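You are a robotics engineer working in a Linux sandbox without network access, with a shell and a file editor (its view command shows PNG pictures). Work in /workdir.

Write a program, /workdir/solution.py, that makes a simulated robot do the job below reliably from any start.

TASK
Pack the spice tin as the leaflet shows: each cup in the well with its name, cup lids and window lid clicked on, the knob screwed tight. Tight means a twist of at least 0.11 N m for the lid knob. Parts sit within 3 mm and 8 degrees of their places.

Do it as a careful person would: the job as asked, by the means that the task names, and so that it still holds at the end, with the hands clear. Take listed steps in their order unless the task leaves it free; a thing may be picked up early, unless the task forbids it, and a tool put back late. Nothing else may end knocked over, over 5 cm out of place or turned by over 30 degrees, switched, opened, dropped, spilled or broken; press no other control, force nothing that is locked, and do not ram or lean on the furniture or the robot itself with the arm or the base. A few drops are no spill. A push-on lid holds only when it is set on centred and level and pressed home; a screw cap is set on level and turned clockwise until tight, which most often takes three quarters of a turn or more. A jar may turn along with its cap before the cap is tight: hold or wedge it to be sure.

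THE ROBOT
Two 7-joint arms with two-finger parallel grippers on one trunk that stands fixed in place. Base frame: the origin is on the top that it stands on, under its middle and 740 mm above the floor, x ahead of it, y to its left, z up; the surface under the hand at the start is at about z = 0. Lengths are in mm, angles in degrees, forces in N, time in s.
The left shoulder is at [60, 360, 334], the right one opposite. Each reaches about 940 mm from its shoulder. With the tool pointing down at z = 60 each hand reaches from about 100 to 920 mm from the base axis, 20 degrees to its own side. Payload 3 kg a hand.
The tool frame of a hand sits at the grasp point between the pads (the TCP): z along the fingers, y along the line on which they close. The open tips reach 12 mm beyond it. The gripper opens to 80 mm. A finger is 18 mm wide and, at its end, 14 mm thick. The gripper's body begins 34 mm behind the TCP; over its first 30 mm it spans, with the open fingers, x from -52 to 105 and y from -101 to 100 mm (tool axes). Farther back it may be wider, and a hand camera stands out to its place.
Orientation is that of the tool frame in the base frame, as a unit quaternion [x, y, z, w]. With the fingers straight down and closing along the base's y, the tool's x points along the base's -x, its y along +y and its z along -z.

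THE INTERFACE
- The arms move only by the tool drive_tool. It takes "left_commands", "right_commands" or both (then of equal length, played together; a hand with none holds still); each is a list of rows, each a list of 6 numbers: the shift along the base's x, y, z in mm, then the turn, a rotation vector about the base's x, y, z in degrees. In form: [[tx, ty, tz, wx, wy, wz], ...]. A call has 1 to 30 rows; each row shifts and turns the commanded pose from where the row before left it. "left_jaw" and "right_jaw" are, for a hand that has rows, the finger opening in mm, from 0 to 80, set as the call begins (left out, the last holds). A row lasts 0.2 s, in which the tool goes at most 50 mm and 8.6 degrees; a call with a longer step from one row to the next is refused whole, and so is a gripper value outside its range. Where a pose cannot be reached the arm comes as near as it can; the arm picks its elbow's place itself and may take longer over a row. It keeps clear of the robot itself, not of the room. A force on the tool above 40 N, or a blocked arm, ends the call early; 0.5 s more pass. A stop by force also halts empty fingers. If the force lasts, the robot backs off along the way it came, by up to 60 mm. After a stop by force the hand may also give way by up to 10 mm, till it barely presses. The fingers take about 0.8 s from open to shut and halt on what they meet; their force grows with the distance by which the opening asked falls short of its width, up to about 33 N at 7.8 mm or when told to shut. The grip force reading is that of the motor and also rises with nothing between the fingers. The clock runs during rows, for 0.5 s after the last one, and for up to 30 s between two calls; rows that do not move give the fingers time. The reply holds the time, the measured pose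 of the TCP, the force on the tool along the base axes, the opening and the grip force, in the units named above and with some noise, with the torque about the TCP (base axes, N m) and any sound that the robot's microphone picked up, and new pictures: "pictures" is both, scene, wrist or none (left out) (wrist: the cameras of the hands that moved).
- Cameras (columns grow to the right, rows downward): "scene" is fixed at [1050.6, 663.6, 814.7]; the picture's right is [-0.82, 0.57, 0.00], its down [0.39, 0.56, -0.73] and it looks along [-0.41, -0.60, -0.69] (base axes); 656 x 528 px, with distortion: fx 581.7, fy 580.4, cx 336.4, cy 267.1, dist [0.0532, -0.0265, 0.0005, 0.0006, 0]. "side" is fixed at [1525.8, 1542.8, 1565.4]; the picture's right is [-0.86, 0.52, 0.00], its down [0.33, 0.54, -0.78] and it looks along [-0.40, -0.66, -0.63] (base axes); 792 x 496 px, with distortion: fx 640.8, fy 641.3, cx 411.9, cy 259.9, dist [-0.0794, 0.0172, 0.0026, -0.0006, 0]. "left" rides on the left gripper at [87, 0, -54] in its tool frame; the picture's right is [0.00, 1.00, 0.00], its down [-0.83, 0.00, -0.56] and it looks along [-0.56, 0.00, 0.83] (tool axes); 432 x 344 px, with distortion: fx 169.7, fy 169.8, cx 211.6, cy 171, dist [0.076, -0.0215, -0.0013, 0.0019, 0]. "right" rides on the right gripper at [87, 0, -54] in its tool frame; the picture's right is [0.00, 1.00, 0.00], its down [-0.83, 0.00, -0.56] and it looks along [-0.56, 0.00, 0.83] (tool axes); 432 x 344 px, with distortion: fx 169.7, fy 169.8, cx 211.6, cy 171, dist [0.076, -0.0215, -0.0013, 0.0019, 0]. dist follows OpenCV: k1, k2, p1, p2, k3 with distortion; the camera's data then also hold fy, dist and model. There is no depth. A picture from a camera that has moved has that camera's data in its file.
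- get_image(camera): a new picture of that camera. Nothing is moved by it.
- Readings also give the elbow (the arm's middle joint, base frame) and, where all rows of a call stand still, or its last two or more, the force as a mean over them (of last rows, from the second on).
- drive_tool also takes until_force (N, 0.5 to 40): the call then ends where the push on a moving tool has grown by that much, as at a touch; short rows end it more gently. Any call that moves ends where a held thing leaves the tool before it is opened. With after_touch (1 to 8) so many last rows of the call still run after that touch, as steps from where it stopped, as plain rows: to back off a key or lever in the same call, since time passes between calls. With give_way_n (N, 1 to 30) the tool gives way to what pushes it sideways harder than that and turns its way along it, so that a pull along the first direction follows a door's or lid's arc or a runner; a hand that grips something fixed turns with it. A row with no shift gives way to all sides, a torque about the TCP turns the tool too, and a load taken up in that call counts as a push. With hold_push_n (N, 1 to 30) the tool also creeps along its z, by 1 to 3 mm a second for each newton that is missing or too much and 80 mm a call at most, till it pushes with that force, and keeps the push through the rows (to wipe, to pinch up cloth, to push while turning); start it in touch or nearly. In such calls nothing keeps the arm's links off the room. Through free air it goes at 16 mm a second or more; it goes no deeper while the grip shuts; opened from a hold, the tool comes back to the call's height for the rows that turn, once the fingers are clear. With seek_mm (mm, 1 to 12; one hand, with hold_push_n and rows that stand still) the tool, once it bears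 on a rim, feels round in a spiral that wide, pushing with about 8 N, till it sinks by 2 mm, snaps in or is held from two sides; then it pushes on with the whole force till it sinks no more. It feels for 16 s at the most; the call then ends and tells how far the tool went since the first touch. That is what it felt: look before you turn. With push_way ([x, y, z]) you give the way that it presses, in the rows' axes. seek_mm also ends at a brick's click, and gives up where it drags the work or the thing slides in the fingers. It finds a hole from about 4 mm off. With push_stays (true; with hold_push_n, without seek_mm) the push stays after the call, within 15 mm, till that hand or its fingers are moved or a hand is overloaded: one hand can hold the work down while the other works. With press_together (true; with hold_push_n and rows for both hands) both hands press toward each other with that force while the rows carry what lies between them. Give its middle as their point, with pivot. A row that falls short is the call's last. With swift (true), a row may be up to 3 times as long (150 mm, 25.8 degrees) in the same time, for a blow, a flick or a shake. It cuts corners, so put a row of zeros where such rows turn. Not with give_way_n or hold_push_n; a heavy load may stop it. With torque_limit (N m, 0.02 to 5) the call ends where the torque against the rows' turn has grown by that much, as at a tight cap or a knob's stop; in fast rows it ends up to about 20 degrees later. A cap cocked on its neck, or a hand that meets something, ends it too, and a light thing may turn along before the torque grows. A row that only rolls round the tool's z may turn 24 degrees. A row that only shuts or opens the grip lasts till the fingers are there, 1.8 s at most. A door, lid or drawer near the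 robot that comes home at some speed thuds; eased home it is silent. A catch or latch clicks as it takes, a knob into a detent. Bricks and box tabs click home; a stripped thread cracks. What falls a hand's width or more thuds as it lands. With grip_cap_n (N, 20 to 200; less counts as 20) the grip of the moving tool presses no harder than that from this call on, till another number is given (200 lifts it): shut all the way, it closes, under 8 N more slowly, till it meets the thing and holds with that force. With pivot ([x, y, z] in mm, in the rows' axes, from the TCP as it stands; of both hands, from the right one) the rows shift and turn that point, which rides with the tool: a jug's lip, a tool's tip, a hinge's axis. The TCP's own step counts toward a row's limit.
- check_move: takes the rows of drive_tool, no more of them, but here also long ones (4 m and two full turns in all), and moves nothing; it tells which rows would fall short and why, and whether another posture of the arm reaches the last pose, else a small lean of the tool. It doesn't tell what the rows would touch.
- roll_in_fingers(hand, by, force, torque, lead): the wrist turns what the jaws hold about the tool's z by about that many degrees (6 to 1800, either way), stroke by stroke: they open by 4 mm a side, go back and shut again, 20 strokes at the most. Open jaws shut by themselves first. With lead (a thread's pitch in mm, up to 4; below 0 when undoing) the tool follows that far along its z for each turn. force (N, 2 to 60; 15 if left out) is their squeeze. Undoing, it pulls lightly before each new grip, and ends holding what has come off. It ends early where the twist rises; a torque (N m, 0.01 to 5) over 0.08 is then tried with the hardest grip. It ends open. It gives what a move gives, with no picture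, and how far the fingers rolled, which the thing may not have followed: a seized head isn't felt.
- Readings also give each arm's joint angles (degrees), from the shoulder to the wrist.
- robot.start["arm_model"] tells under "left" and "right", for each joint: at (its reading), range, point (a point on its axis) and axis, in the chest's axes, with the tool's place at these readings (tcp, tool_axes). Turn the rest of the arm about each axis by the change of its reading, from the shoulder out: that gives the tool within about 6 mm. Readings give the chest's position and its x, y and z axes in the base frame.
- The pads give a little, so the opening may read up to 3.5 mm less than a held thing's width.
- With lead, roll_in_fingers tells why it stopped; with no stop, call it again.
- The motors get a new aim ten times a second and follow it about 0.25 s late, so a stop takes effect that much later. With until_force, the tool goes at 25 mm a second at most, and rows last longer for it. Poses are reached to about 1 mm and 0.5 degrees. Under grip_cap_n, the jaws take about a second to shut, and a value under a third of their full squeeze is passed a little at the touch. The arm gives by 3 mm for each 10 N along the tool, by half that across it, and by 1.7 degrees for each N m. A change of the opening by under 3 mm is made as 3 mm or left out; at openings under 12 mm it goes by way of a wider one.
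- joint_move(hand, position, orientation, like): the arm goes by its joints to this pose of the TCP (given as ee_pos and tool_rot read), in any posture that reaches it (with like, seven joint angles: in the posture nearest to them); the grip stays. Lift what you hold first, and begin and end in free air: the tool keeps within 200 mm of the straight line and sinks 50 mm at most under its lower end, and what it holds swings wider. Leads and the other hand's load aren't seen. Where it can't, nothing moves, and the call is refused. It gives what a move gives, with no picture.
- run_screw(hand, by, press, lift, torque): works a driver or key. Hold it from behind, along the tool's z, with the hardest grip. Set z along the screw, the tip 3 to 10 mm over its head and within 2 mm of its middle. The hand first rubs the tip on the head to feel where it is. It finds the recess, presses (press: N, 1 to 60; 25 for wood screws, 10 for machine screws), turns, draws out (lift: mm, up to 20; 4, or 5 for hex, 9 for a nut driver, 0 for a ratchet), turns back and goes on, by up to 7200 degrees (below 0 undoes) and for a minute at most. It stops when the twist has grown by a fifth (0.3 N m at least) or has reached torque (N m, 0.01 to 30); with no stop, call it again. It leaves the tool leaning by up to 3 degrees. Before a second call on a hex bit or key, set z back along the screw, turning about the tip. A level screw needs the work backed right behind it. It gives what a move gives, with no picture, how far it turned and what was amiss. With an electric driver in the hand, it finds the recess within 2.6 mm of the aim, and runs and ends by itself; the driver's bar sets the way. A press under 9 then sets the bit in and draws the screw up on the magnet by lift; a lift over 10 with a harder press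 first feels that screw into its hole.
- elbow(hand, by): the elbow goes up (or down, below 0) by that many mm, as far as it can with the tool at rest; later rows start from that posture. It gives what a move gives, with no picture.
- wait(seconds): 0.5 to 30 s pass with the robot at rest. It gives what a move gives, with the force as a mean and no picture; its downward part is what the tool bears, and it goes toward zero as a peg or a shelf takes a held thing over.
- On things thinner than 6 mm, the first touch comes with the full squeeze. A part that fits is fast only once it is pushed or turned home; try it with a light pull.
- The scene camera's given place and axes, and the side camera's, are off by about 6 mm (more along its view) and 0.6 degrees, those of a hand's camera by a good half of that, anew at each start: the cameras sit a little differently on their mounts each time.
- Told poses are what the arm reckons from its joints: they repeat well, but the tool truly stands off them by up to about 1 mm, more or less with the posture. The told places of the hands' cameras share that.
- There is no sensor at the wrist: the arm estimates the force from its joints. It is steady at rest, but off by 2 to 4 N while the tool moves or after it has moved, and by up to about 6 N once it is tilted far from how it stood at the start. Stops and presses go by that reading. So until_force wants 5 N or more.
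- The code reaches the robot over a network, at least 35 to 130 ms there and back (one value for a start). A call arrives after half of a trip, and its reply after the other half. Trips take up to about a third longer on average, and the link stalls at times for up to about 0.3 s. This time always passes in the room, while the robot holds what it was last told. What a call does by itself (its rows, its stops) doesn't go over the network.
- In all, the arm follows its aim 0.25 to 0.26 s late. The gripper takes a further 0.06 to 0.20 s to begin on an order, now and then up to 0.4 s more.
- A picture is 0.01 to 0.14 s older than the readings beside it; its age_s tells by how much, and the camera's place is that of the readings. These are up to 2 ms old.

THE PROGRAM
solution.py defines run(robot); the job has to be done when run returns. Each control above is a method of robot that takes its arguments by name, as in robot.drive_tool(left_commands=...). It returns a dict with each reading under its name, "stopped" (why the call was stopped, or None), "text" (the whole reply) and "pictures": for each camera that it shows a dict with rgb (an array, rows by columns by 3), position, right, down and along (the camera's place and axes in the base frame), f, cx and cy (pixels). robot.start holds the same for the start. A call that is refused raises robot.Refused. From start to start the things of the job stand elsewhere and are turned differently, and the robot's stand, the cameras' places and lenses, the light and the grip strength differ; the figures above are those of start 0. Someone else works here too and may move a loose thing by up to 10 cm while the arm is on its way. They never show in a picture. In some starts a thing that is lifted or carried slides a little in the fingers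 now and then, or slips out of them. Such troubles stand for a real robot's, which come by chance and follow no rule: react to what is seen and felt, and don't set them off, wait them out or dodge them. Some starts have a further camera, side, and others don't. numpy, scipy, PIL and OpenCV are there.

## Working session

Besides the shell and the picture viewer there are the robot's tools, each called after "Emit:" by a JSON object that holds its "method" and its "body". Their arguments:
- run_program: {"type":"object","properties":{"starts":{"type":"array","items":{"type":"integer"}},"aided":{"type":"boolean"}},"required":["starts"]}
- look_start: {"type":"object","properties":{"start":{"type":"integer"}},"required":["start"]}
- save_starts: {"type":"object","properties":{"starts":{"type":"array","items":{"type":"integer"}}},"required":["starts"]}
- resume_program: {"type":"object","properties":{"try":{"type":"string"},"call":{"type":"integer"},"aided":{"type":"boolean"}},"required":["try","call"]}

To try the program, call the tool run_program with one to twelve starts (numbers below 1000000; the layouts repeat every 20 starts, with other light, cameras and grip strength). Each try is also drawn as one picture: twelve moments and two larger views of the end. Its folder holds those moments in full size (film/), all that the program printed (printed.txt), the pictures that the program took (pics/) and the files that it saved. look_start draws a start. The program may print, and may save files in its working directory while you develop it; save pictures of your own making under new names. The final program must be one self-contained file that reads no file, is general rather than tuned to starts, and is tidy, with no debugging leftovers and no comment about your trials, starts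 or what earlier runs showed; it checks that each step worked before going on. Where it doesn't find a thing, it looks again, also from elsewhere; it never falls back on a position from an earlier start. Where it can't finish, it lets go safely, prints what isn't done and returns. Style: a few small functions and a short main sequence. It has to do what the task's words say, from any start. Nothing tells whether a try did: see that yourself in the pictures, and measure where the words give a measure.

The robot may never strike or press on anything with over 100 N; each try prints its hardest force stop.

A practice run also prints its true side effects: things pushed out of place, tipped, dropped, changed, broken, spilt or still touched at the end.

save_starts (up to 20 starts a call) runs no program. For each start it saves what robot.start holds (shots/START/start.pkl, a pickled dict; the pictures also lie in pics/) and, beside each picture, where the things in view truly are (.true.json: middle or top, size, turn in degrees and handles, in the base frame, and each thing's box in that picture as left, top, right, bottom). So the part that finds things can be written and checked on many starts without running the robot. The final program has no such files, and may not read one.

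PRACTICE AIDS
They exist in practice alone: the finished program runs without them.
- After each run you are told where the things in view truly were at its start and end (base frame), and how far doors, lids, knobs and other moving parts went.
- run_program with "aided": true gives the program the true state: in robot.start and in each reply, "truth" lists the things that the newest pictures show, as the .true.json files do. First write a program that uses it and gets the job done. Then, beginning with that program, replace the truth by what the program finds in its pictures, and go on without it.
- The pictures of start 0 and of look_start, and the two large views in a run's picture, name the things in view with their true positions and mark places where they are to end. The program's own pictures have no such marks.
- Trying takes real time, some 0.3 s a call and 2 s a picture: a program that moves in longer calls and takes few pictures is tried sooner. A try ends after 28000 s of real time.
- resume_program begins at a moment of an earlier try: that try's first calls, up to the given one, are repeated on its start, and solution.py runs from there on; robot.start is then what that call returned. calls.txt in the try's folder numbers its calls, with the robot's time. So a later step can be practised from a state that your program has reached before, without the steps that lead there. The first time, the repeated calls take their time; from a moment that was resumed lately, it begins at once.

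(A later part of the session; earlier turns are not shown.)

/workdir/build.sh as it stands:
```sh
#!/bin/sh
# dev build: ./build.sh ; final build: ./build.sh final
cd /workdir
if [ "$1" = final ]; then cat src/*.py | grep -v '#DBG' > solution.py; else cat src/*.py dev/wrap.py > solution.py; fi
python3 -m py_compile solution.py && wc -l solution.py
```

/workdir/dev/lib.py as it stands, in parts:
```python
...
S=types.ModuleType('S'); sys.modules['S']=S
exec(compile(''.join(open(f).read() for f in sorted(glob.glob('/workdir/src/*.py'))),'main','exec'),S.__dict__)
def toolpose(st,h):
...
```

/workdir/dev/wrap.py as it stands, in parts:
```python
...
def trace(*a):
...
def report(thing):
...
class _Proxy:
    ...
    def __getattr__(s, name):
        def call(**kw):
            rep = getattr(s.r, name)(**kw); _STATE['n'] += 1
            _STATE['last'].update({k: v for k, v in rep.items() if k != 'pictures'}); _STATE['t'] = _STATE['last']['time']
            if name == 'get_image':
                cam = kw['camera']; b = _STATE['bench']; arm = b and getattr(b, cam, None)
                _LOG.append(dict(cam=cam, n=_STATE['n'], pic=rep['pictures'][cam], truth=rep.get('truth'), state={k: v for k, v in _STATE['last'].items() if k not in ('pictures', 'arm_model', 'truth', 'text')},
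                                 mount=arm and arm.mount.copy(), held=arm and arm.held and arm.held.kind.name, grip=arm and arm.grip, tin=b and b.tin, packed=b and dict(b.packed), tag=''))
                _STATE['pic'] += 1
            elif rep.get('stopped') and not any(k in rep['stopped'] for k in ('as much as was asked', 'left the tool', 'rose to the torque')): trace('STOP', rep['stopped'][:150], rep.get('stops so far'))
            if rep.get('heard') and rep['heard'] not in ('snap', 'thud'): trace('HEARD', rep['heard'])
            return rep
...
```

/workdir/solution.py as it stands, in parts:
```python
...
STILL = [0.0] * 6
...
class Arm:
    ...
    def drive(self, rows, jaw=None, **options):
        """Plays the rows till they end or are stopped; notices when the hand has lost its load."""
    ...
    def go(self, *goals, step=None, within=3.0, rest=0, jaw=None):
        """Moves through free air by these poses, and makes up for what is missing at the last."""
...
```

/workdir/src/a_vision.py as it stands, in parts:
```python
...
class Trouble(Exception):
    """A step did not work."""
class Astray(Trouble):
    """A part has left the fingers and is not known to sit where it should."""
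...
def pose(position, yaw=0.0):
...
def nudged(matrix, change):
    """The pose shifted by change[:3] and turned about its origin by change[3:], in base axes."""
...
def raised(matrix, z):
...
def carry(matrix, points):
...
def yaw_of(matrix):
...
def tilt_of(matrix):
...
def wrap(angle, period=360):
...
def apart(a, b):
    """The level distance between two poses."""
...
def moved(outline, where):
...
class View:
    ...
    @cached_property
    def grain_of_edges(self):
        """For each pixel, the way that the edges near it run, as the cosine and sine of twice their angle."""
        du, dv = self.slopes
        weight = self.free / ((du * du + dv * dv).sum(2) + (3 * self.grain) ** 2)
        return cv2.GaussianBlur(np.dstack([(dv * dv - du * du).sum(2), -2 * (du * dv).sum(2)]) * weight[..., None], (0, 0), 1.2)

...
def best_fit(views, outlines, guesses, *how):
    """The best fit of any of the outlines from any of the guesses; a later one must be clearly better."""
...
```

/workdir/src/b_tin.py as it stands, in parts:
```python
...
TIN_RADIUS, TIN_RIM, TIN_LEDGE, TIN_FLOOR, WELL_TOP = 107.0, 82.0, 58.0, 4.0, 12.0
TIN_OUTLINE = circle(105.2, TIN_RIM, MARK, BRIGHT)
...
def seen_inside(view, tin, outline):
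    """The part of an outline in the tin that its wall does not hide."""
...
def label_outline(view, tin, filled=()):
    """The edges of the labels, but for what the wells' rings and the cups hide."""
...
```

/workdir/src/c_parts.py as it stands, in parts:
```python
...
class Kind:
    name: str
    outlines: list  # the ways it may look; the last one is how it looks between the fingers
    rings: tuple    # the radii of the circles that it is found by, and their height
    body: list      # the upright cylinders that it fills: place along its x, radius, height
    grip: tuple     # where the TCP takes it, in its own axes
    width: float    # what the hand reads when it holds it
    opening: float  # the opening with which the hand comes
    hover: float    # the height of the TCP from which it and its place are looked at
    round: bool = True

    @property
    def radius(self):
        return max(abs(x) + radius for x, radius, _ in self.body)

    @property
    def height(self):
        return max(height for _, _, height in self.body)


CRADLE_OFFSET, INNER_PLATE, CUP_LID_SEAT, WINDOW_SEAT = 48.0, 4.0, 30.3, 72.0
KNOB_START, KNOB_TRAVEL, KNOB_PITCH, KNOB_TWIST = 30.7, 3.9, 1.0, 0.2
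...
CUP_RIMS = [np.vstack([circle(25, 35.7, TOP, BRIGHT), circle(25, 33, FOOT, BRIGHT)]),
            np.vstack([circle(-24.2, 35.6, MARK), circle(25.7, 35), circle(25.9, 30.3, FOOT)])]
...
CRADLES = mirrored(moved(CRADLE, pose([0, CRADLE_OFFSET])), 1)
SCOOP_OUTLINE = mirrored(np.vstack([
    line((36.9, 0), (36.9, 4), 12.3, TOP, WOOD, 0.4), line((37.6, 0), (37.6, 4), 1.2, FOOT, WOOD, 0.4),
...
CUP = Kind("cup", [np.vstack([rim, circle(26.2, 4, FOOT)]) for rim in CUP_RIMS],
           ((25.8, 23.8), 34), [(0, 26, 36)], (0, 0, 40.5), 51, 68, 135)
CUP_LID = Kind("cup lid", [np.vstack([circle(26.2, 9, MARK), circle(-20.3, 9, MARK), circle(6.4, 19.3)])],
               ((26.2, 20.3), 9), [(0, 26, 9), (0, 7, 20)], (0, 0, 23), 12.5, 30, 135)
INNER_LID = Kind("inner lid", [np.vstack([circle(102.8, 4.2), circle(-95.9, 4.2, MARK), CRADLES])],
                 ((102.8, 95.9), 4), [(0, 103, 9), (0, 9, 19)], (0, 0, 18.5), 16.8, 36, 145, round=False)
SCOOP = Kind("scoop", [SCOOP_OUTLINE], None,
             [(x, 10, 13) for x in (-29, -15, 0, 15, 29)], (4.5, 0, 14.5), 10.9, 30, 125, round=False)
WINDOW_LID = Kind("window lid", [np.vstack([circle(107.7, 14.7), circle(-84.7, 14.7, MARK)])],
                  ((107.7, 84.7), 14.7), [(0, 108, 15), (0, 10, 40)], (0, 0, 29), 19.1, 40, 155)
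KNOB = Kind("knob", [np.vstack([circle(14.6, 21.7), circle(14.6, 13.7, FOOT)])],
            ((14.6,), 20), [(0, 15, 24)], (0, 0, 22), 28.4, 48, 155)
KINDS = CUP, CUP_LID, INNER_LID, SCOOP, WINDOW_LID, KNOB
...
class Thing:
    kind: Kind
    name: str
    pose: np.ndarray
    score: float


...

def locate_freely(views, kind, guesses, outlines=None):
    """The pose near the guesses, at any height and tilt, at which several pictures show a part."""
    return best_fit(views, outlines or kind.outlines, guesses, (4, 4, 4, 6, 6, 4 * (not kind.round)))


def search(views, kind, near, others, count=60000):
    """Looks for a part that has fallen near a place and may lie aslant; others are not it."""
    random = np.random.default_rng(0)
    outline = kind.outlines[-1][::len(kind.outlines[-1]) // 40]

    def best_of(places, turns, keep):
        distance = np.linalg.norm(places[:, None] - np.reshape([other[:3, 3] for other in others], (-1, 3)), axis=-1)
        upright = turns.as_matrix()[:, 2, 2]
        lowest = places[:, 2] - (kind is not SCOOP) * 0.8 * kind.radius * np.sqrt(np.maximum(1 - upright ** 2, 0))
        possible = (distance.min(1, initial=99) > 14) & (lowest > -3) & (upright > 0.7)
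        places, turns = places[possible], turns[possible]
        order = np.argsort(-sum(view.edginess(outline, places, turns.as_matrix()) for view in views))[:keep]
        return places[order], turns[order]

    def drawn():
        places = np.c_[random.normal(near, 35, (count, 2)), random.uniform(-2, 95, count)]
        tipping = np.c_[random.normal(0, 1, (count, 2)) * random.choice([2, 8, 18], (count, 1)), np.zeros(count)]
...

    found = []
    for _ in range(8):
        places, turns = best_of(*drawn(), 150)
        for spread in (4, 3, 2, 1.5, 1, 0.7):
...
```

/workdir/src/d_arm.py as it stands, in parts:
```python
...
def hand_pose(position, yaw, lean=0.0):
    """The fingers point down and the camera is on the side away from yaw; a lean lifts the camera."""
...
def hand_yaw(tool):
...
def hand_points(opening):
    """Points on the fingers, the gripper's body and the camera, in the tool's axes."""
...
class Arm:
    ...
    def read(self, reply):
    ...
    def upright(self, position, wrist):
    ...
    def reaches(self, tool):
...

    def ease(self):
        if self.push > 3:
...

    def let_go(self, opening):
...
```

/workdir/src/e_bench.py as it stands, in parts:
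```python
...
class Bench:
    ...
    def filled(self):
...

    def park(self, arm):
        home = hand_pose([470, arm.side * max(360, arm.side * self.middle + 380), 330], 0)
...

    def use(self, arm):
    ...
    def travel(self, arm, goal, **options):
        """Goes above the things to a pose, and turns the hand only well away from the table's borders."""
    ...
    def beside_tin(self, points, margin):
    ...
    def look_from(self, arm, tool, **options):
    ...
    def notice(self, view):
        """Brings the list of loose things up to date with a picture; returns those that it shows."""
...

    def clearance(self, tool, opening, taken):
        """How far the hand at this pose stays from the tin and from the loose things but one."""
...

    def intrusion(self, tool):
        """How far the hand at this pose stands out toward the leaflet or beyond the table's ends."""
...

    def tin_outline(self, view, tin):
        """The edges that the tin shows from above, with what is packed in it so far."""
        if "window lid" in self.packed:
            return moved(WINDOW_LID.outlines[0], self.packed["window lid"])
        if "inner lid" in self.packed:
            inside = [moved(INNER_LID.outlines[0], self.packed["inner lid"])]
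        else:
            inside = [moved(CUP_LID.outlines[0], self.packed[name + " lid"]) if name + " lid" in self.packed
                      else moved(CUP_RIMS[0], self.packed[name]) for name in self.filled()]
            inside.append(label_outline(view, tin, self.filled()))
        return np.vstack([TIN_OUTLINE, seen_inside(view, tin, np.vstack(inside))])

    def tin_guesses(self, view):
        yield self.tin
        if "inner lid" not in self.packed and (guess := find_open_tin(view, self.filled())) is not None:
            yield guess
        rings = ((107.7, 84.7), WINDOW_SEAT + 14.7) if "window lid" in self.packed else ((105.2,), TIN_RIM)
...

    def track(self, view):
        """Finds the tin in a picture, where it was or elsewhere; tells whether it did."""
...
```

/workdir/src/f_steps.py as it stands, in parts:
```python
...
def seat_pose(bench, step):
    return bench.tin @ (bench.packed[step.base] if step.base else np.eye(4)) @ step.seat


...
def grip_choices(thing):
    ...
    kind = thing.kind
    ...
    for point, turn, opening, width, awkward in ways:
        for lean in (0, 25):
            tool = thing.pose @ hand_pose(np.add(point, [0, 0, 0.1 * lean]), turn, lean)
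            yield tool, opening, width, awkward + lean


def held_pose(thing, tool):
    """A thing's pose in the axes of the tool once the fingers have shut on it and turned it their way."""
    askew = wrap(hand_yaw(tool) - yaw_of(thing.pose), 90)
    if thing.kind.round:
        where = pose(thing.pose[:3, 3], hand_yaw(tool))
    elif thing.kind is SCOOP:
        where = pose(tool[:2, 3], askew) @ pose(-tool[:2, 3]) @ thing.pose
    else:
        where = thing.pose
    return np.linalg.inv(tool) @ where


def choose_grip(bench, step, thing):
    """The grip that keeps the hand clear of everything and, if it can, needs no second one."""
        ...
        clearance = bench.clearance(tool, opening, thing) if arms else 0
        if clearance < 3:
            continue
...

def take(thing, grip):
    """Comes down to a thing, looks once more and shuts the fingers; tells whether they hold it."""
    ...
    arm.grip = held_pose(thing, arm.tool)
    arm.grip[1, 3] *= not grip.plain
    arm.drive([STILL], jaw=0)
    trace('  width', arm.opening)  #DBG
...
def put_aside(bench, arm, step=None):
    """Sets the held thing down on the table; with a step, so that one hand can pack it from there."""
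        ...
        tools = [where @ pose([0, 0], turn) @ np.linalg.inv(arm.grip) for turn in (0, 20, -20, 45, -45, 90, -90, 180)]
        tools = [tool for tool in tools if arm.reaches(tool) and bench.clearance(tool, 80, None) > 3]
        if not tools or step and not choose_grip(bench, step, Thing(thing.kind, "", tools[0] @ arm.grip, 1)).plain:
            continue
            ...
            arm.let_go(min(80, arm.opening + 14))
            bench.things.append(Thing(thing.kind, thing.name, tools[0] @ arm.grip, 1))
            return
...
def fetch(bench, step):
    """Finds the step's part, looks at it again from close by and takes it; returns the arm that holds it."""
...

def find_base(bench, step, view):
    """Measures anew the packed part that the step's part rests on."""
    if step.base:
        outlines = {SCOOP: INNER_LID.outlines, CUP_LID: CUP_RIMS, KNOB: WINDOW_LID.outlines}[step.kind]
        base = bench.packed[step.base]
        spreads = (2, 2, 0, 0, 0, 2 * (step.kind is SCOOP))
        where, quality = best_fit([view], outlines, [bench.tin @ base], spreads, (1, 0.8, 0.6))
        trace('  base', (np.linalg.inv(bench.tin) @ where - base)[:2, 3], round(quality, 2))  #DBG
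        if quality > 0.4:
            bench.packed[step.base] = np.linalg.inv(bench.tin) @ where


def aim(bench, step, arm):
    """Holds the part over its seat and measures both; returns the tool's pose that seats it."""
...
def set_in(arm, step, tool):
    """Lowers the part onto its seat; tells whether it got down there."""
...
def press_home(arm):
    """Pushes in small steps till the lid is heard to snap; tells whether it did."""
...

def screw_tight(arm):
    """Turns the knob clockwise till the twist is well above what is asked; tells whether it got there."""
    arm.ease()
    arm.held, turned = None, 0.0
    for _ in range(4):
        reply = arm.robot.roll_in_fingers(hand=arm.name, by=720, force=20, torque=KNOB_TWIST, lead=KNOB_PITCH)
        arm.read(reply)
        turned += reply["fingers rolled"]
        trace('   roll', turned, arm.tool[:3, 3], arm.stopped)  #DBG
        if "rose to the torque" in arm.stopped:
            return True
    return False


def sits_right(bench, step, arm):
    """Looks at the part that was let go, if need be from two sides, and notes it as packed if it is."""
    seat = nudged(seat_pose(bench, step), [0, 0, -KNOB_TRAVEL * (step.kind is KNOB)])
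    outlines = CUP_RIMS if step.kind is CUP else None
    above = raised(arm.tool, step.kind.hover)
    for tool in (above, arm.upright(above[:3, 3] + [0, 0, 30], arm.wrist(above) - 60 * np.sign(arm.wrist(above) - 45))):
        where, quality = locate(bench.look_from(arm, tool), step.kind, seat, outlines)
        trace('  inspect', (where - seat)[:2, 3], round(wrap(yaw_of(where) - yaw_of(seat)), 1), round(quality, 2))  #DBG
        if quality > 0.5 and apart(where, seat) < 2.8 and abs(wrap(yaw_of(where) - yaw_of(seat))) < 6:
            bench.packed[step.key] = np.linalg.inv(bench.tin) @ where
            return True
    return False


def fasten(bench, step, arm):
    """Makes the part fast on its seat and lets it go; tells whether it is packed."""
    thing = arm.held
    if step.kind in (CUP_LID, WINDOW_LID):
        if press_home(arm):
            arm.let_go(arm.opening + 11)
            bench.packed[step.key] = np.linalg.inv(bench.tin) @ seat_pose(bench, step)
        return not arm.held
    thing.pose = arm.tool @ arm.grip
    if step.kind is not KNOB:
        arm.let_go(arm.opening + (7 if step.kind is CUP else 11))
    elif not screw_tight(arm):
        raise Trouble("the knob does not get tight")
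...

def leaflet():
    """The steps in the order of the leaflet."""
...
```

```bash
cd /workdir && python3 - <<'EOF'
import re
def sub(path, old, new, count=1):
    s=open(path).read()
    assert s.count(old)>=1, (path, old)
    if count==1: assert s.count(old)==1, (path, old, s.count(old))
    open(path,'w').write(s.replace(old,new))
A,B,C,D,E,F=['src/'+n for n in 'a_vision.py b_tin.py c_parts.py d_arm.py e_bench.py f_steps.py'.split()]
sub(A,'grain_of_edges','edge_ways',0)
# bodies with x, y
sub(C,"body: list      # the upright cylinders that it fills: place along its x, radius, height","body: list      # the upright cylinders that it fills: x, y, radius, height")
sub(C,"return max(abs(x) + radius for x, radius, _ in self.body)","return max(np.hypot(x, y) + radius for x, y, radius, _ in self.body)")
sub(C,"return max(height for _, _, height in self.body)","return max(height for *_, height in self.body)")
sub(C,"[(0, 26, 36)]","[(0, 0, 26, 36)]")
sub(C,"[(0, 26, 9), (0, 7, 20)]","[(0, 0, 26, 9), (0, 0, 7, 20)]")
sub(C,"[(0, 103, 9), (0, 9, 19)]","[(0, 0, 103, 5), (0, 0, 9, 19), *CRADLE_ENDS]")
sub(C,"[(x, 10, 13) for x","[(x, 0, 10, 13) for x")
sub(C,"[(0, 108, 15), (0, 10, 40)]","[(0, 0, 108, 15), (0, 0, 10, 40)]")
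sub(C,"[(0, 15, 24)]","[(0, 0, 15, 24)]")
sub(C,"SCOOP_OUTLINE = ","CRADLE_ENDS = [(x, side * CRADLE_OFFSET, 14, 9) for x in (-30, 30) for side in (-1, 1)]\nSCOOP_OUTLINE = ")
sub(C,'''def search(views, kind, near, others, count=60000):
    """Looks for a part that has fallen near a place and may lie aslant; others are not it."""''','''def search(views, kind, near, others, count=60000):
    """Looks for a part that has fallen near a pose and may lie aslant; the parts at the other poses are not it."""''')
sub(C,"random.normal(near, 35, (count, 2))","random.normal(near[:2, 3], 35, (count, 2))")
sub(C,"    found = []\n    for _ in range(8):","    found = [near]\n    for _ in range(8):")
sub(C,"    score: float\n","    score: float = 1.0\n")
# bench
s=open(E).read()
a=s.index('    def clearance('); b=s.index('    def intrusion(')
s=s[:a]+'''    def clearance(self, tool, opening, taken=None):
        """How far the hand at this pose stays from the tin's wall and from all parts but one."""
        points = carry(tool, hand_points(opening))
        outward = np.linalg.norm(points[:, :2] - self.tin[:2, 3], axis=1) - TIN_RADIUS
        gaps = [np.maximum(outward - 1 if self.beside_tin(tool[:2, 3], 0) else -outward - 3, points[:, 2] - TIN_RIM)]
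        parts = [(thing.kind, thing.pose) for thing in self.things if thing is not taken]
        for kind, where in parts + [(thing.kind, self.tin @ thing.pose) for thing in self.packed.values()]:
            for x, y, radius, height in kind.body * int(apart(where, tool) < 250):
                offset = points - carry(where, np.array([x, y, height]))
                gaps.append(np.maximum(np.linalg.norm(offset[:, :2], axis=1) - radius, offset[:, 2]))
        return np.min(gaps)

'''+s[b:]
a=s.index('    def tin_outline('); b=s.index('    def tin_guesses(')
s=s[:a]+'''    def tin_outline(self, view, tin):
        """The edges that the tin shows from above, with what is packed in it so far."""
        def shown(key):
            thing = self.packed[key]
            return moved(CUP_RIMS[0] if thing.kind is CUP else thing.kind.outlines[0], thing.pose)

        if "window lid" in self.packed:
            return shown("window lid")
        if "inner lid" in self.packed:
            inside = [shown("inner lid")]
        else:
            inside = [shown(name + " lid" if name + " lid" in self.packed else name) for name in self.filled()]
            inside.append(label_outline(view, tin, self.filled()))
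        return np.vstack([TIN_OUTLINE, seen_inside(view, tin, np.vstack(inside))])

'''+s[b:]
s=s.replace('''    def park(self, arm):''','''    def note_packed(self, key, kind, where):
        self.packed[key] = Thing(kind, key, np.linalg.inv(self.tin) @ where)

    def park(self, arm):''')
open(E,'w').write(s)
# steps
sub(F,"bench.tin @ (bench.packed[step.base] if step.base else np.eye(4)) @ step.seat","bench.tin @ (bench.packed[step.base].pose if step.base else np.eye(4)) @ step.seat")
sub(F,'''        for lean in (0, 25):
            tool = thing.pose @ hand_pose(np.add(point, [0, 0, 0.1 * lean]), turn, lean)
            yield tool, opening, width, awkward + lean
''','''        for lean, rise in [(0, 0), (25, 2.5)] + [(0, 2.5), (0, 5)] * int(thing.pose[2, 3] > 2):
            tool = hand_pose(carry(thing.pose, np.array(point)) + [0, 0, rise], yaw_of(thing.pose) + turn, lean)
            crooked = np.degrees(abs(tool[:3, 1] @ thing.pose[:3, 2]))
            if crooked < 12:
                yield tool, opening, width, awkward + (lean or 6 * rise) + 2 * round(crooked)
''')
s=open(F).read()
a=s.index('def held_pose('); b=s.index('def choose_grip(')
s=s[:a]+'''def held_pose(thing, tool):
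    """A thing's pose in the axes of the tool once the fingers have shut on it and turned it their way."""
    askew, where = hand_yaw(tool) - yaw_of(thing.pose), thing.pose
    if thing.kind.round:
        where = where @ pose([0, 0], askew)
    elif thing.kind is SCOOP:
        where = pose(tool[:2, 3], wrap(askew, 90)) @ pose(-tool[:2, 3]) @ where
    held = np.linalg.inv(tool) @ where
    held = nudged(np.eye(4), [0, 0, 0, np.degrees(np.arctan(held[1, 2] / held[2, 2])), 0, 0]) @ held
    return nudged(held, [0, -held[1, 3], 0])


'''+s[b:]
s=s.replace("    arm.grip[1, 3] *= not grip.plain\n","")
s=s.replace("if clearance < 3:","if clearance < 2.5:")
s=s.replace("bench.clearance(tool, 80, None) > 3","bench.clearance(tool, 80) > 3")
s=s.replace('Thing(thing.kind, "", tools[0] @ arm.grip, 1)','Thing(thing.kind, "", tools[0] @ arm.grip)').replace('Thing(thing.kind, thing.name, tools[0] @ arm.grip, 1)','Thing(thing.kind, thing.name, tools[0] @ arm.grip)')
a=s.index('def find_base('); b=s.index('def aim(')
s=s[:a]+'''def find_base(bench, step, view):
    """Measures anew the packed part that the step's part rests on."""
    if step.base:
        base = bench.packed[step.base]
        outlines = CUP_RIMS if base.kind is CUP else base.kind.outlines
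        spreads = (2, 2, 0, 0, 0, 2 * (not base.kind.round))
        where, quality = best_fit([view], outlines, [bench.tin @ base.pose], spreads, (1, 0.8, 0.6))
        trace('  base', (np.linalg.inv(bench.tin) @ where - base.pose)[:2, 3], round(quality, 2))  #DBG
        if quality > 0.4:
            bench.note_packed(step.base, base.kind, where)


'''+s[b:]
a=s.index('def screw_tight('); b=s.index('def leaflet(')
s=s[:a]+'''def screw_tight(arm):
    """Turns the knob clockwise till the twist is well above what is asked; takes it off again if it jams early."""
    arm.ease()
    thing, arm.held, turned = arm.held, None, 0.0
    for _ in range(4):
        turned += arm.roll(720, torque=KNOB_TWIST)
        trace('   roll', turned, arm.tool[:3, 3], arm.stopped)  #DBG
        if "rose to the torque" in arm.stopped:
            break
    else:
        raise Astray(arm, thing)
    if turned < 180 * KNOB_TRAVEL / KNOB_PITCH:
        arm.roll(-turned - 360, torque=2 * KNOB_TWIST)
        arm.let_go(KNOB.opening)
        raise Astray(arm, thing)


def look_round(bench, arm, spot, heights):
    """Pictures of a spot from several sides, the first one with the hand turned as it is."""
    first = arm.wrist(arm.tool)
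    way = -70 if first > 45 else 70
    tools = [arm.upright([*spot, z], first + way * turn) for turn, z in zip((0, 1, 2), heights)]
    return [bench.look_from(arm, tool) for tool in tools if arm.reaches(tool)]


def accept(bench, step, where, quality):
    """Notes the part as packed if it was seen well and lies flat on its seat; tells whether it does."""
    seat = nudged(seat_pose(bench, step), [0, 0, -KNOB_TRAVEL * (step.kind is KNOB)])
    points = step.kind.outlines[0][:, :3]
    rise = np.abs(carry(where, points) - carry(seat, points))[:, 2].max()
    turn = wrap(yaw_of(where) - yaw_of(seat), 360 if step.kind is SCOOP else 180) * (not step.kind.round)
    trace('  inspect', step.key, (where - seat)[:3, 3], 'rise', round(rise, 1), 'turn', round(turn, 1), round(quality, 2))  #DBG
    if quality > 0.45 and rise < 3 and apart(where, seat) < 3 and abs(turn) < 6:
        bench.note_packed(step.key, step.kind, pose([*where[:2, 3], seat[2, 3]], yaw_of(seat) + turn))
    return step.key in bench.packed


def fasten(bench, step, arm):
    """Makes the part fast on its seat and lets it go; tells whether it is packed."""
    thing, kind, seat = arm.held, step.kind, seat_pose(bench, step)
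    thing.pose = arm.tool @ arm.grip
    if kind in (CUP_LID, WINDOW_LID):
        if press_home(arm):
            arm.let_go(arm.opening + 11)
            bench.note_packed(step.key, kind, seat)
        return step.key in bench.packed
    if kind is KNOB:
        screw_tight(arm)
    else:
        arm.let_go(arm.opening + (7 if kind is CUP else 11))
    views = look_round(bench, arm, seat[:2, 3], (kind.hover, kind.hover + 10))
    if not accept(bench, step, *locate_freely(views, kind, [seat], CUP_RIMS if kind is CUP else None)):
        raise Astray(arm, thing)
    return True


def seen_on_table(bench, arm, thing):
    """Looks for a fallen part on the table, from up to four sides; tells whether it stands there."""
    spot = np.clip(thing.pose[:2, 3], [430, bench.middle - 450], [700, bench.middle + 450])
    before = sum(other.name == thing.name for other in bench.things)
    for wrist, z in ((0, 210), (80, 190), (160, 190), (-80, 190)):
        bench.notice(bench.look_from(arm, arm.upright([*spot, z], wrist), jaw=80))
        if wrist == 0: report(thing)  #DBG
        if sum(other.name == thing.name for other in bench.things) > before:
            return True
    return False


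def recover(bench, step, arm, thing):
    """Finds a part that has gone astray; if it lies aslant or in the tin, sets it on the table."""
    if bench.beside_tin(thing.pose[:2, 3], 0) and seen_on_table(bench, arm, thing):
        return
    arm.rise(step.kind.hover)
    arm.let_go(80)
    views = look_round(bench, arm, thing.pose[:2, 3], [step.kind.hover + 20] * 3)
    report(thing)  #DBG
    bench.track(views[0])
    others = [bench.tin @ other.pose for other in bench.packed.values() if other.kind is thing.kind]
    where, quality = search(views, thing.kind, thing.pose, others + [other.pose for other in bench.things])
    trace('FOUND', where[:3, 3], 'tilt', round(tilt_of(where)), round(quality, 2))  #DBG
    if quality < 0.45:
        if not seen_on_table(bench, arm, thing):
            raise Trouble(f"the {thing.kind.name} that went astray is not to be found")
    elif step.kind not in (CUP, INNER_LID, SCOOP) or not accept(bench, step, where, quality):
        thing.pose = where
        grip = choose_grip(bench, step, thing)
        bench.travel(bench.use(grip.arm), raised(grip.tool, step.kind.hover + 10), jaw=grip.opening)
        if not take(thing, grip):
            raise Astray(grip.arm, thing)
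        put_aside(bench, grip.arm, step)


def pack(bench, step):
    """Fetches the step's part and makes it fast in its place, with new tries where something goes wrong."""
    arm, astray = None, None
    for attempt in range(14):
        try:
            if astray:
                recover(bench, step, astray.arm, astray.thing)
                astray = None
            if step.key in bench.packed:
                return
            if not (arm and arm.held):
                arm = fetch(bench, step)
            tool = aim(bench, step, arm)
            if tool is not None and set_in(arm, step, tool) and fasten(bench, step, arm):
                return
            trace('AGAIN', step.key, 'no aim' if tool is None else '')  #DBG
            if tool is None or attempt % 3 == 2:
                put_aside(bench, arm, step)
        except Astray as event:
            astray = event
    raise Trouble(f"the {step.kind.name} does not go into its place")


'''+s[b:]
open(F,'w').write(s)
sub(D,'''    def ease(self):''','''    def roll(self, by, torque):
        """Turns the knob in the fingers along its thread; returns how far they rolled."""
        reply = self.robot.roll_in_fingers(hand=self.name, by=by, force=20, torque=torque, lead=np.sign(by) * KNOB_PITCH)
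        self.read(reply)
        return reply["fingers rolled"]

    def ease(self):''')
EOF
./build.sh; grep -n "packed\[" src/*.py; grep -h "roll\|inspect" runs/018_start31/trace.txt runs/018_start31/printed.txt runs/019_start33/trace.txt 2>/dev/null | tail -22
```

```text
1380 solution.py
src/e_bench.py:17:        self.packed[key] = Thing(kind, key, np.linalg.inv(self.tin) @ where)
src/e_bench.py:126:            thing = self.packed[key]
src/f_steps.py:26:    return bench.tin @ (bench.packed[step.base].pose if step.base else np.eye(4)) @ step.seat
src/f_steps.py:203:        base = bench.packed[step.base]
[474 p94 690s]   inspect flat [0.1 0.6 0. ] 0.73
[514 p101 757s]   inspect [-0.4 -1.2  0.6] tilt 0.9 yaw 0.3 0.81
[514 p101 757s]   inspect flat [-0.5 -0.7  0. ] 0.78
[544 p105 795s]   inspect [ 0.2 -0.3  0. ] tilt 0.1 yaw 0.0 0.94
[544 p105 795s]   inspect flat [ 0.1 -0.4  0. ] 0.93
[565 p108 875s]    roll 720.0 [502.3 -88.  122.7] 
[566 p108 934s]    roll 1397.0 [502.7 -87.8 119.5] the twist at the wrist rose to the torque asked for
[569 p109 936s]   inspect [-2.4 -1.1 -2.5] tilt 1.1 yaw 0.0 0.81
[569 p109 936s]   inspect flat [-5.  -1.9  0. ] 0.56
[73 p24 129s]   inspect [1.7 0.1] 0.0 0.99
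[97 p28 168s]   inspect [ 0.9 -0.5] 0.0 0.99
[136 p35 228s]   inspect [-1.4  0.5] 0.0 0.99
[163 p39 266s]   inspect [-0.4  0.1] 0.0 0.94
[189 p43 306s]   inspect [0.3 0.1] 0.0 0.85
[215 p47 345s]   inspect [0.7 0.3] 0.0 0.97
[240 p51 384s]   inspect [0.9 1.3] 0.0 0.74
[491 p79 758s]   inspect [-0.2  0.4] 0.2 0.66
[513 p83 792s]   inspect [ 1.  -0.7] -0.6 0.84
[535 p87 830s]   inspect [ 0.4 -2.4] -3.0 0.55
[592 p93 964s]    roll 720.0 [499.2 -90.2 124. ] 
[593 p93 1024s]    roll 1391.0 [499.7 -90.8 122.1] the twist at the wrist rose to the torque asked for
[596 p94 1026s]   inspect [0.4 0.2] 0.0 0.7
```

```bash
cd /workdir && cat > dev/inject.py <<'EOF'

# ======== injected drops (development only)
_DROPS = {'chilli': (7, 0, 22), 'salt': (0, 3, 40), 'turmeric lid': (0, 0, None), 'chilli lid': (15, 10, None), 'cumin lid': (-25, 10, None), 'mustard lid': (20, -20, 40),
          'inner lid': (9, 4, None), 'first scoop': (0, 0, None), 'second scoop': (5, 14, None), 'window lid': (7, 0, None), 'knob': (20, 0, 10)}
_set_in = set_in
def set_in(arm, step, tool):
    if step.key in _DROPS:
        dx, dy, dz = _DROPS.pop(step.key)
        arm.go(nudged(raised(tool, arm.tool[2, 3] if dz is None else tool[2, 3] + dz), [dx, dy, 0]))
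        trace('INJECT', step.key, arm.tool[:3, 3])
        arm.drive([STILL] * 3, jaw=arm.opening + 12) if False else None
        thing, arm.held = arm.held, None
        thing.pose = arm.tool @ arm.grip
        arm.drive([STILL] * 3, jaw=arm.opening + 8)
        raise Astray(arm, thing)
    return _set_in(arm, step, tool)
EOF
./build.sh && cat dev/inject.py >> solution.py
```

```text
1380 solution.py
```

Emit:
{"method": "run_program", "body": {"starts": [31], "aided": true}}

```text
start 31: the program crashed; ended at 182 s after 97 calls; force stops 0; side effects: none; picture: runs/020_start31/film.png
truly, at the start (base frame, mm): spice tin middle [502.0, -88.0, 41.0], turned 92.0 degrees; turmeric cup middle [712.0, -394.0, 18.0], turned -5.0 degrees; chilli cup middle [719.0, -610.0, 18.0], turned -122.0 degrees; mint cup middle [710.0, -307.0, 18.0], turned 111.0 degrees; cumin cup middle [678.0, -96.0, 18.0], turned 92.0 degrees; salt cup middle [708.0, -197.0, 18.0], turned 122.0 degrees; mustard cup middle [535.0, -504.0, 18.0], turned 8.0 degrees; rock salt cup middle [623.0, -524.0, 18.0], turned 8.0 degrees; inner lid middle [515.0, -323.0, 10.0], turned 87.0 degrees; spice scoop middle [648.0, -214.0, 7.0], turned 90.0 degrees; spice scoop middle [659.0, 90.0, 7.0], turned 93.0 degrees; cup lid middle [720.0, -2.0, 10.0], turned 88.0 degrees; cup lid middle [725.0, 91.0, 10.0], turned 90.0 degrees; cup lid middle [681.0, 232.0, 10.0], turned -148.0 degrees; cup lid middle [730.0, 411.0, 10.0], turned -88.0 degrees; cup lid middle [600.0, 339.0, 10.0], turned -76.0 degrees
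truly, at the end (base frame, mm): spice tin middle [502.0, -88.0, 41.0], turned 92.0 degrees; turmeric cup middle [503.0, -88.0, 22.0], turned -72.0 degrees; chilli cup middle [499.0, -22.0, 22.0], turned 47.0 degrees; mint cup middle [710.0, -307.0, 18.0], turned 111.0 degrees; cumin cup middle [678.0, -96.0, 18.0], turned 92.0 degrees; salt cup middle [708.0, -197.0, 18.0], turned 122.0 degrees; mustard cup middle [535.0, -504.0, 18.0], turned 8.0 degrees; rock salt cup middle [623.0, -524.0, 18.0], turned 8.0 degrees; inner lid middle [515.0, -323.0, 10.0], turned 87.0 degrees; spice scoop middle [648.0, -214.0, 7.0], turned 90.0 degrees; spice scoop middle [659.0, 90.0, 7.0], turned 93.0 degrees; cup lid middle [720.0, -2.0, 10.0], turned 88.0 degrees; cup lid middle [725.0, 91.0, 10.0], turned 90.0 degrees; cup lid middle [681.0, 232.0, 10.0], turned -148.0 degrees; cup lid middle [730.0, 411.0, 10.0], turned -88.0 degrees; cup lid middle [600.0, 339.0, 10.0], turned -76.0 degrees
[87 p28 151s] INJECT chilli [507.1 -21.8  65.9]
[96 p31 163s] FELL [('chilli cup', [499.0, -22.0, 22.0], 0, [4.0, 40.0])] tin [502.3 -87.4]
[96 p31 163s] FOUND [497.2 -22.9   4.9] tilt 3 0.84
Stopped: no hand can get at the cup.
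Not done: chilli, mint, cumin, salt, mustard, rock salt, turmeric lid, chilli lid, mint lid, cumin lid, salt lid, mustard lid, rock salt lid, inner lid, first scoop, second scoop, window lid, knob
Traceback (most recent call last):
  File "solution.py", line 1380, in run
    finally: _pk.dump(_LOG, open('log.pkl', 'wb')); trace('END', len(_STATE['bench'].packed), _STATE['last'].get('stops so far') or '')
             ~~~~~~~~^^^^^^^^^^^^^^^^^^^^^^^^^^^^^
_pickle.PicklingError: Can't pickle <class '<run_path>.Thing'>: import of module '<run_path>' failed
```

```bash
cd /workdir && grep -h "inspect" runs/020_start31/trace.txt; sed -i "s/packed=b and dict(b.packed)/packed=b and {k: v.pose for k, v in b.packed.items()}/" dev/wrap.py; ls runs/020_start31/pics | tail -8
```

```text
[73 p25 124s]   inspect turmeric [ 0.2 -0.5  0.3] rise 1.2 turn -0.0 0.94
[96 p31 163s]   inspect chilli [-2.6 -1.6  0.9] rise 2.1 turn -0.0 0.84
106_right.json
106_right.png
113_right.json
113_right.png
115_right.json
115_right.png
118_right.json
118_right.png
```

```bash
cd /workdir && cat > dev/ed.py <<'EOF'
A,B,C,D,E,F=['/workdir/src/'+n for n in 'a_vision.py b_tin.py c_parts.py d_arm.py e_bench.py f_steps.py'.split()]
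def sub(path, old, new, count=1):
    s=open(path).read()
    assert s.count(old)>=1, (path, old)
    if count==1: assert s.count(old)==1, (path, old, s.count(old))
    open(path,'w').write(s.replace(old,new))
def between(path, start, end, new):
    s=open(path).read(); a=s.index(start); b=s.index(end,a+1) if end else len(s)
    open(path,'w').write(s[:a]+new+s[b:])
EOF
cd dev && python3 - <<'EOF'
from ed import *
between(C,'def locate_freely(','def search(','''def locate_freely(views, kind, guesses):
    """The pose near the guesses, at any height and tilt, at which several pictures show a part."""
    return best_fit(views, kind.tops, guesses, (4, 4, 4, 6, 6, 4 * (not kind.round)))


''')
sub(C,"    outline = kind.outlines[-1][::len(kind.outlines[-1]) // 40]","    outline = kind.tops[-1][::len(kind.tops[-1]) // 40]")
sub(C,'''    @property
    def radius(self):''','''    @property
    def tops(self):
        """The ways it may look in the tin, where a well hides the foot of a cup."""
        return CUP_RIMS if self is CUP else self.outlines

    @property
    def radius(self):''')
sub(E,'''        def shown(key):
            thing = self.packed[key]
            return moved(CUP_RIMS[0] if thing.kind is CUP else thing.kind.outlines[0], thing.pose)
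''','''        def shown(key):
            return moved(self.packed[key].kind.tops[0], self.packed[key].pose)
''')
sub(F,"        outlines = CUP_RIMS if base.kind is CUP else base.kind.outlines\n","")
sub(F,"best_fit([view], outlines, [bench.tin @ base.pose]","best_fit([view], base.kind.tops, [bench.tin @ base.pose]")
sub(F,"locate_freely(views, kind, [seat], CUP_RIMS if kind is CUP else None)","locate_freely(views, kind, [seat])")
between(F,'def accept(','def fasten(','''def accept(bench, step, where, quality):
    """Notes the part as packed if it was seen well and lies flat on its seat; tells whether it does."""
    seat = nudged(seat_pose(bench, step), [0, 0, -KNOB_TRAVEL * (step.kind is KNOB)])
    points = step.kind.tops[0][:, :3]
    shift = carry(where, points).mean(0) - carry(seat, points).mean(0)
    rise = np.abs(carry(where, points) - carry(seat, points))[:, 2].max()
    turn = wrap(yaw_of(where) - yaw_of(seat), 360 if step.kind is SCOOP else 180) * (not step.kind.round)
    trace('  inspect', step.key, shift, 'rise', round(rise, 1), 'turn', round(turn, 1), round(quality, 2))  #DBG
    if quality > 0.45 and rise < 3.2 and np.linalg.norm(shift[:2]) < 3.2 and abs(turn) < 6:
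        bench.note_packed(step.key, step.kind, nudged(seat, [*shift[:2], 0, 0, 0, turn]))
    return step.key in bench.packed


''')
EOF
cd .. && ./build.sh && cat dev/inject.py >> solution.py
```

```text
1384 solution.py
```

Emit:
{"method": "run_program", "body": {"starts": [31], "aided": true}}

```text
start 31: the program ran to its end; ended at 1043 s after 496 calls; force stops 0; side effects: none; picture: runs/021_start31/film.png
truly, at the start (base frame, mm): spice tin middle [502.0, -88.0, 41.0], turned 92.0 degrees; turmeric cup middle [712.0, -394.0, 18.0], turned -5.0 degrees; chilli cup middle [719.0, -610.0, 18.0], turned -122.0 degrees; mint cup middle [710.0, -307.0, 18.0], turned 111.0 degrees; cumin cup middle [678.0, -96.0, 18.0], turned 92.0 degrees; salt cup middle [708.0, -197.0, 18.0], turned 122.0 degrees; mustard cup middle [535.0, -504.0, 18.0], turned 8.0 degrees; rock salt cup middle [623.0, -524.0, 18.0], turned 8.0 degrees; inner lid middle [515.0, -323.0, 10.0], turned 87.0 degrees; spice scoop middle [648.0, -214.0, 7.0], turned 90.0 degrees; spice scoop middle [659.0, 90.0, 7.0], turned 93.0 degrees; cup lid middle [720.0, -2.0, 10.0], turned 88.0 degrees; cup lid middle [725.0, 91.0, 10.0], turned 90.0 degrees; cup lid middle [681.0, 232.0, 10.0], turned -148.0 degrees; cup lid middle [730.0, 411.0, 10.0], turned -88.0 degrees; cup lid middle [600.0, 339.0, 10.0], turned -76.0 degrees
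truly, at the end (base frame, mm): spice tin middle [503.0, -88.0, 41.0], turned 92.0 degrees; turmeric cup middle [504.0, -88.0, 22.0], turned -71.0 degrees; chilli cup middle [501.0, -23.0, 22.0], turned 59.0 degrees; mint cup middle [443.0, -57.0, 22.0], turned -117.0 degrees; cumin cup middle [447.0, -123.0, 22.0], turned 125.0 degrees; salt cup middle [505.0, -154.0, 22.0], turned 173.0 degrees; mustard cup middle [560.0, -118.0, 22.0], turned -19.0 degrees; rock salt cup middle [559.0, -52.0, 22.0], turned 28.0 degrees; inner lid middle [515.0, -323.0, 10.0], turned 87.0 degrees; spice scoop middle [648.0, -214.0, 7.0], turned 90.0 degrees; spice scoop middle [659.0, 90.0, 7.0], turned 93.0 degrees; cup lid middle [504.0, -88.0, 44.0], turned -105.0 degrees; cup lid middle [534.0, -6.0, 30.0], turned 79.0 degrees; cup lid middle [681.0, 232.0, 10.0], turned -148.0 degrees; cup lid middle [730.0, 411.0, 10.0], turned -88.0 degrees; cup lid middle [600.0, 339.0, 10.0], turned -76.0 degrees
05.0, -155.0, 22.0], 0, [4.0, 40.0])] tin [502.5 -87.6]
[172 p47 290s] FOUND [ 503.3 -153.2    4.2] tilt 3 0.92
[246 p60 410s] INJECT turmeric lid [503.5 -87.1 135.2]
[254 p63 420s] FELL [('cup lid', [504.0, -87.0, 45.0], 0, [35.0, 55.0])] tin [502.1 -86.7]
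[254 p63 420s] FOUND [503.6 -86.8  34.5] tilt 1 0.99
[279 p67 485s] AGAIN turmeric lid no aim
[327 p73 561s] INJECT chilli lid [514.9 -10.3 135. ]
[335 p76 571s] FELL [('cup lid', [534.0, -6.0, 30.0], 80, [-1.0, 62.0])] tin [502.  -86.7]
[335 p76 571s] FOUND [501.  -22.   34.6] tilt 9 0.48
[347 p80 606s] FELL [('cup lid', [534.0, -6.0, 30.0], 80, [-1.0, 62.0])] tin [501.9 -87. ]
[347 p80 606s] FOUND [500.9 -22.7  34.7] tilt 9 0.47
[362 p84 645s] FELL [('cup lid', [534.0, -6.0, 30.0], 80, [-1.0, 62.0])] tin [502.3 -87.2]
[362 p84 645s] FOUND [500.8 -22.7  34.3] tilt 8 0.48
[377 p88 684s] FELL [('cup lid', [534.0, -6.0, 30.0], 80, [-1.0, 62.0])] tin [502.2 -87.3]
[377 p88 684s] FOUND [500.1 -22.5  31.5] tilt 2 0.5
[388 p92 717s] FELL [('cup lid', [534.0, -6.0, 30.0], 80, [-1.0, 62.0])] tin [502.2 -87.2]
[388 p92 717s] FOUND [500.4 -22.5  31.1] tilt 3 0.51
[399 p96 751s] FELL [('cup lid', [534.0, -6.0, 30.0], 80, [-1.0, 62.0])] tin [502.3 -87.5]
[399 p96 751s] FOUND [500.1 -22.3  31.2] tilt 3 0.51
[410 p100 784s] FELL [('cup lid', [534.0, -6.0, 30.0], 80, [-1.0, 62.0])] tin [501.9 -87.2]
[410 p100 784s] FOUND [500.3 -22.3  30.9] tilt 3 0.49
[428 p104 825s] FELL [('cup lid', [534.0, -6.0, 30.0], 80, [-1.0, 62.0])] tin [502.2 -87.4]
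[428 p104 825s] FOUND [500.1 -22.4  30.9] tilt 2 0.51
[440 p108 864s] FELL [('cup lid', [534.0, -6.0, 30.0], 80, [-1.0, 62.0])] tin [502.4 -87.4]
[440 p108 864s] FOUND [500.5 -22.4  32.1] tilt 1 0.46
[452 p112 903s] FELL [('cup lid', [534.0, -6.0, 30.0], 80, [-1.0, 62.0])] tin [502.  -87.3]
[452 p112 903s] FOUND [500.4 -22.3  31.4] tilt 2 0.5
[463 p116 936s] FELL [('cup lid', [534.0, -6.0, 30.0], 80, [-1.0, 62.0])] tin [502.3 -87.2]
[463 p116 936s] FOUND [500.3 -22.3  31.3] tilt 3 0.48
[474 p120 968s] FELL [('cup lid', [534.0, -6.0, 30.0], 80, [-1.0, 62.0])] tin [502.3 -87.4]
[474 p120 968s] FOUND [500.2 -22.4  31.2] tilt 2 0.51
[486 p124 1006s] FELL [('cup lid', [534.0, -6.0, 30.0], 80, [-1.0, 62.0])] tin [502.3 -87.2]
[486 p124 1006s] FOUND [500.1 -22.3  32.2] tilt 4 0.52
Stopped: the cup lid does not go into its place.
Not done: chilli lid, mint lid, cumin lid, salt lid, mustard lid, rock salt lid, inner lid, first scoop, second scoop, window lid, knob
[496 p125 1043s] END 8
```

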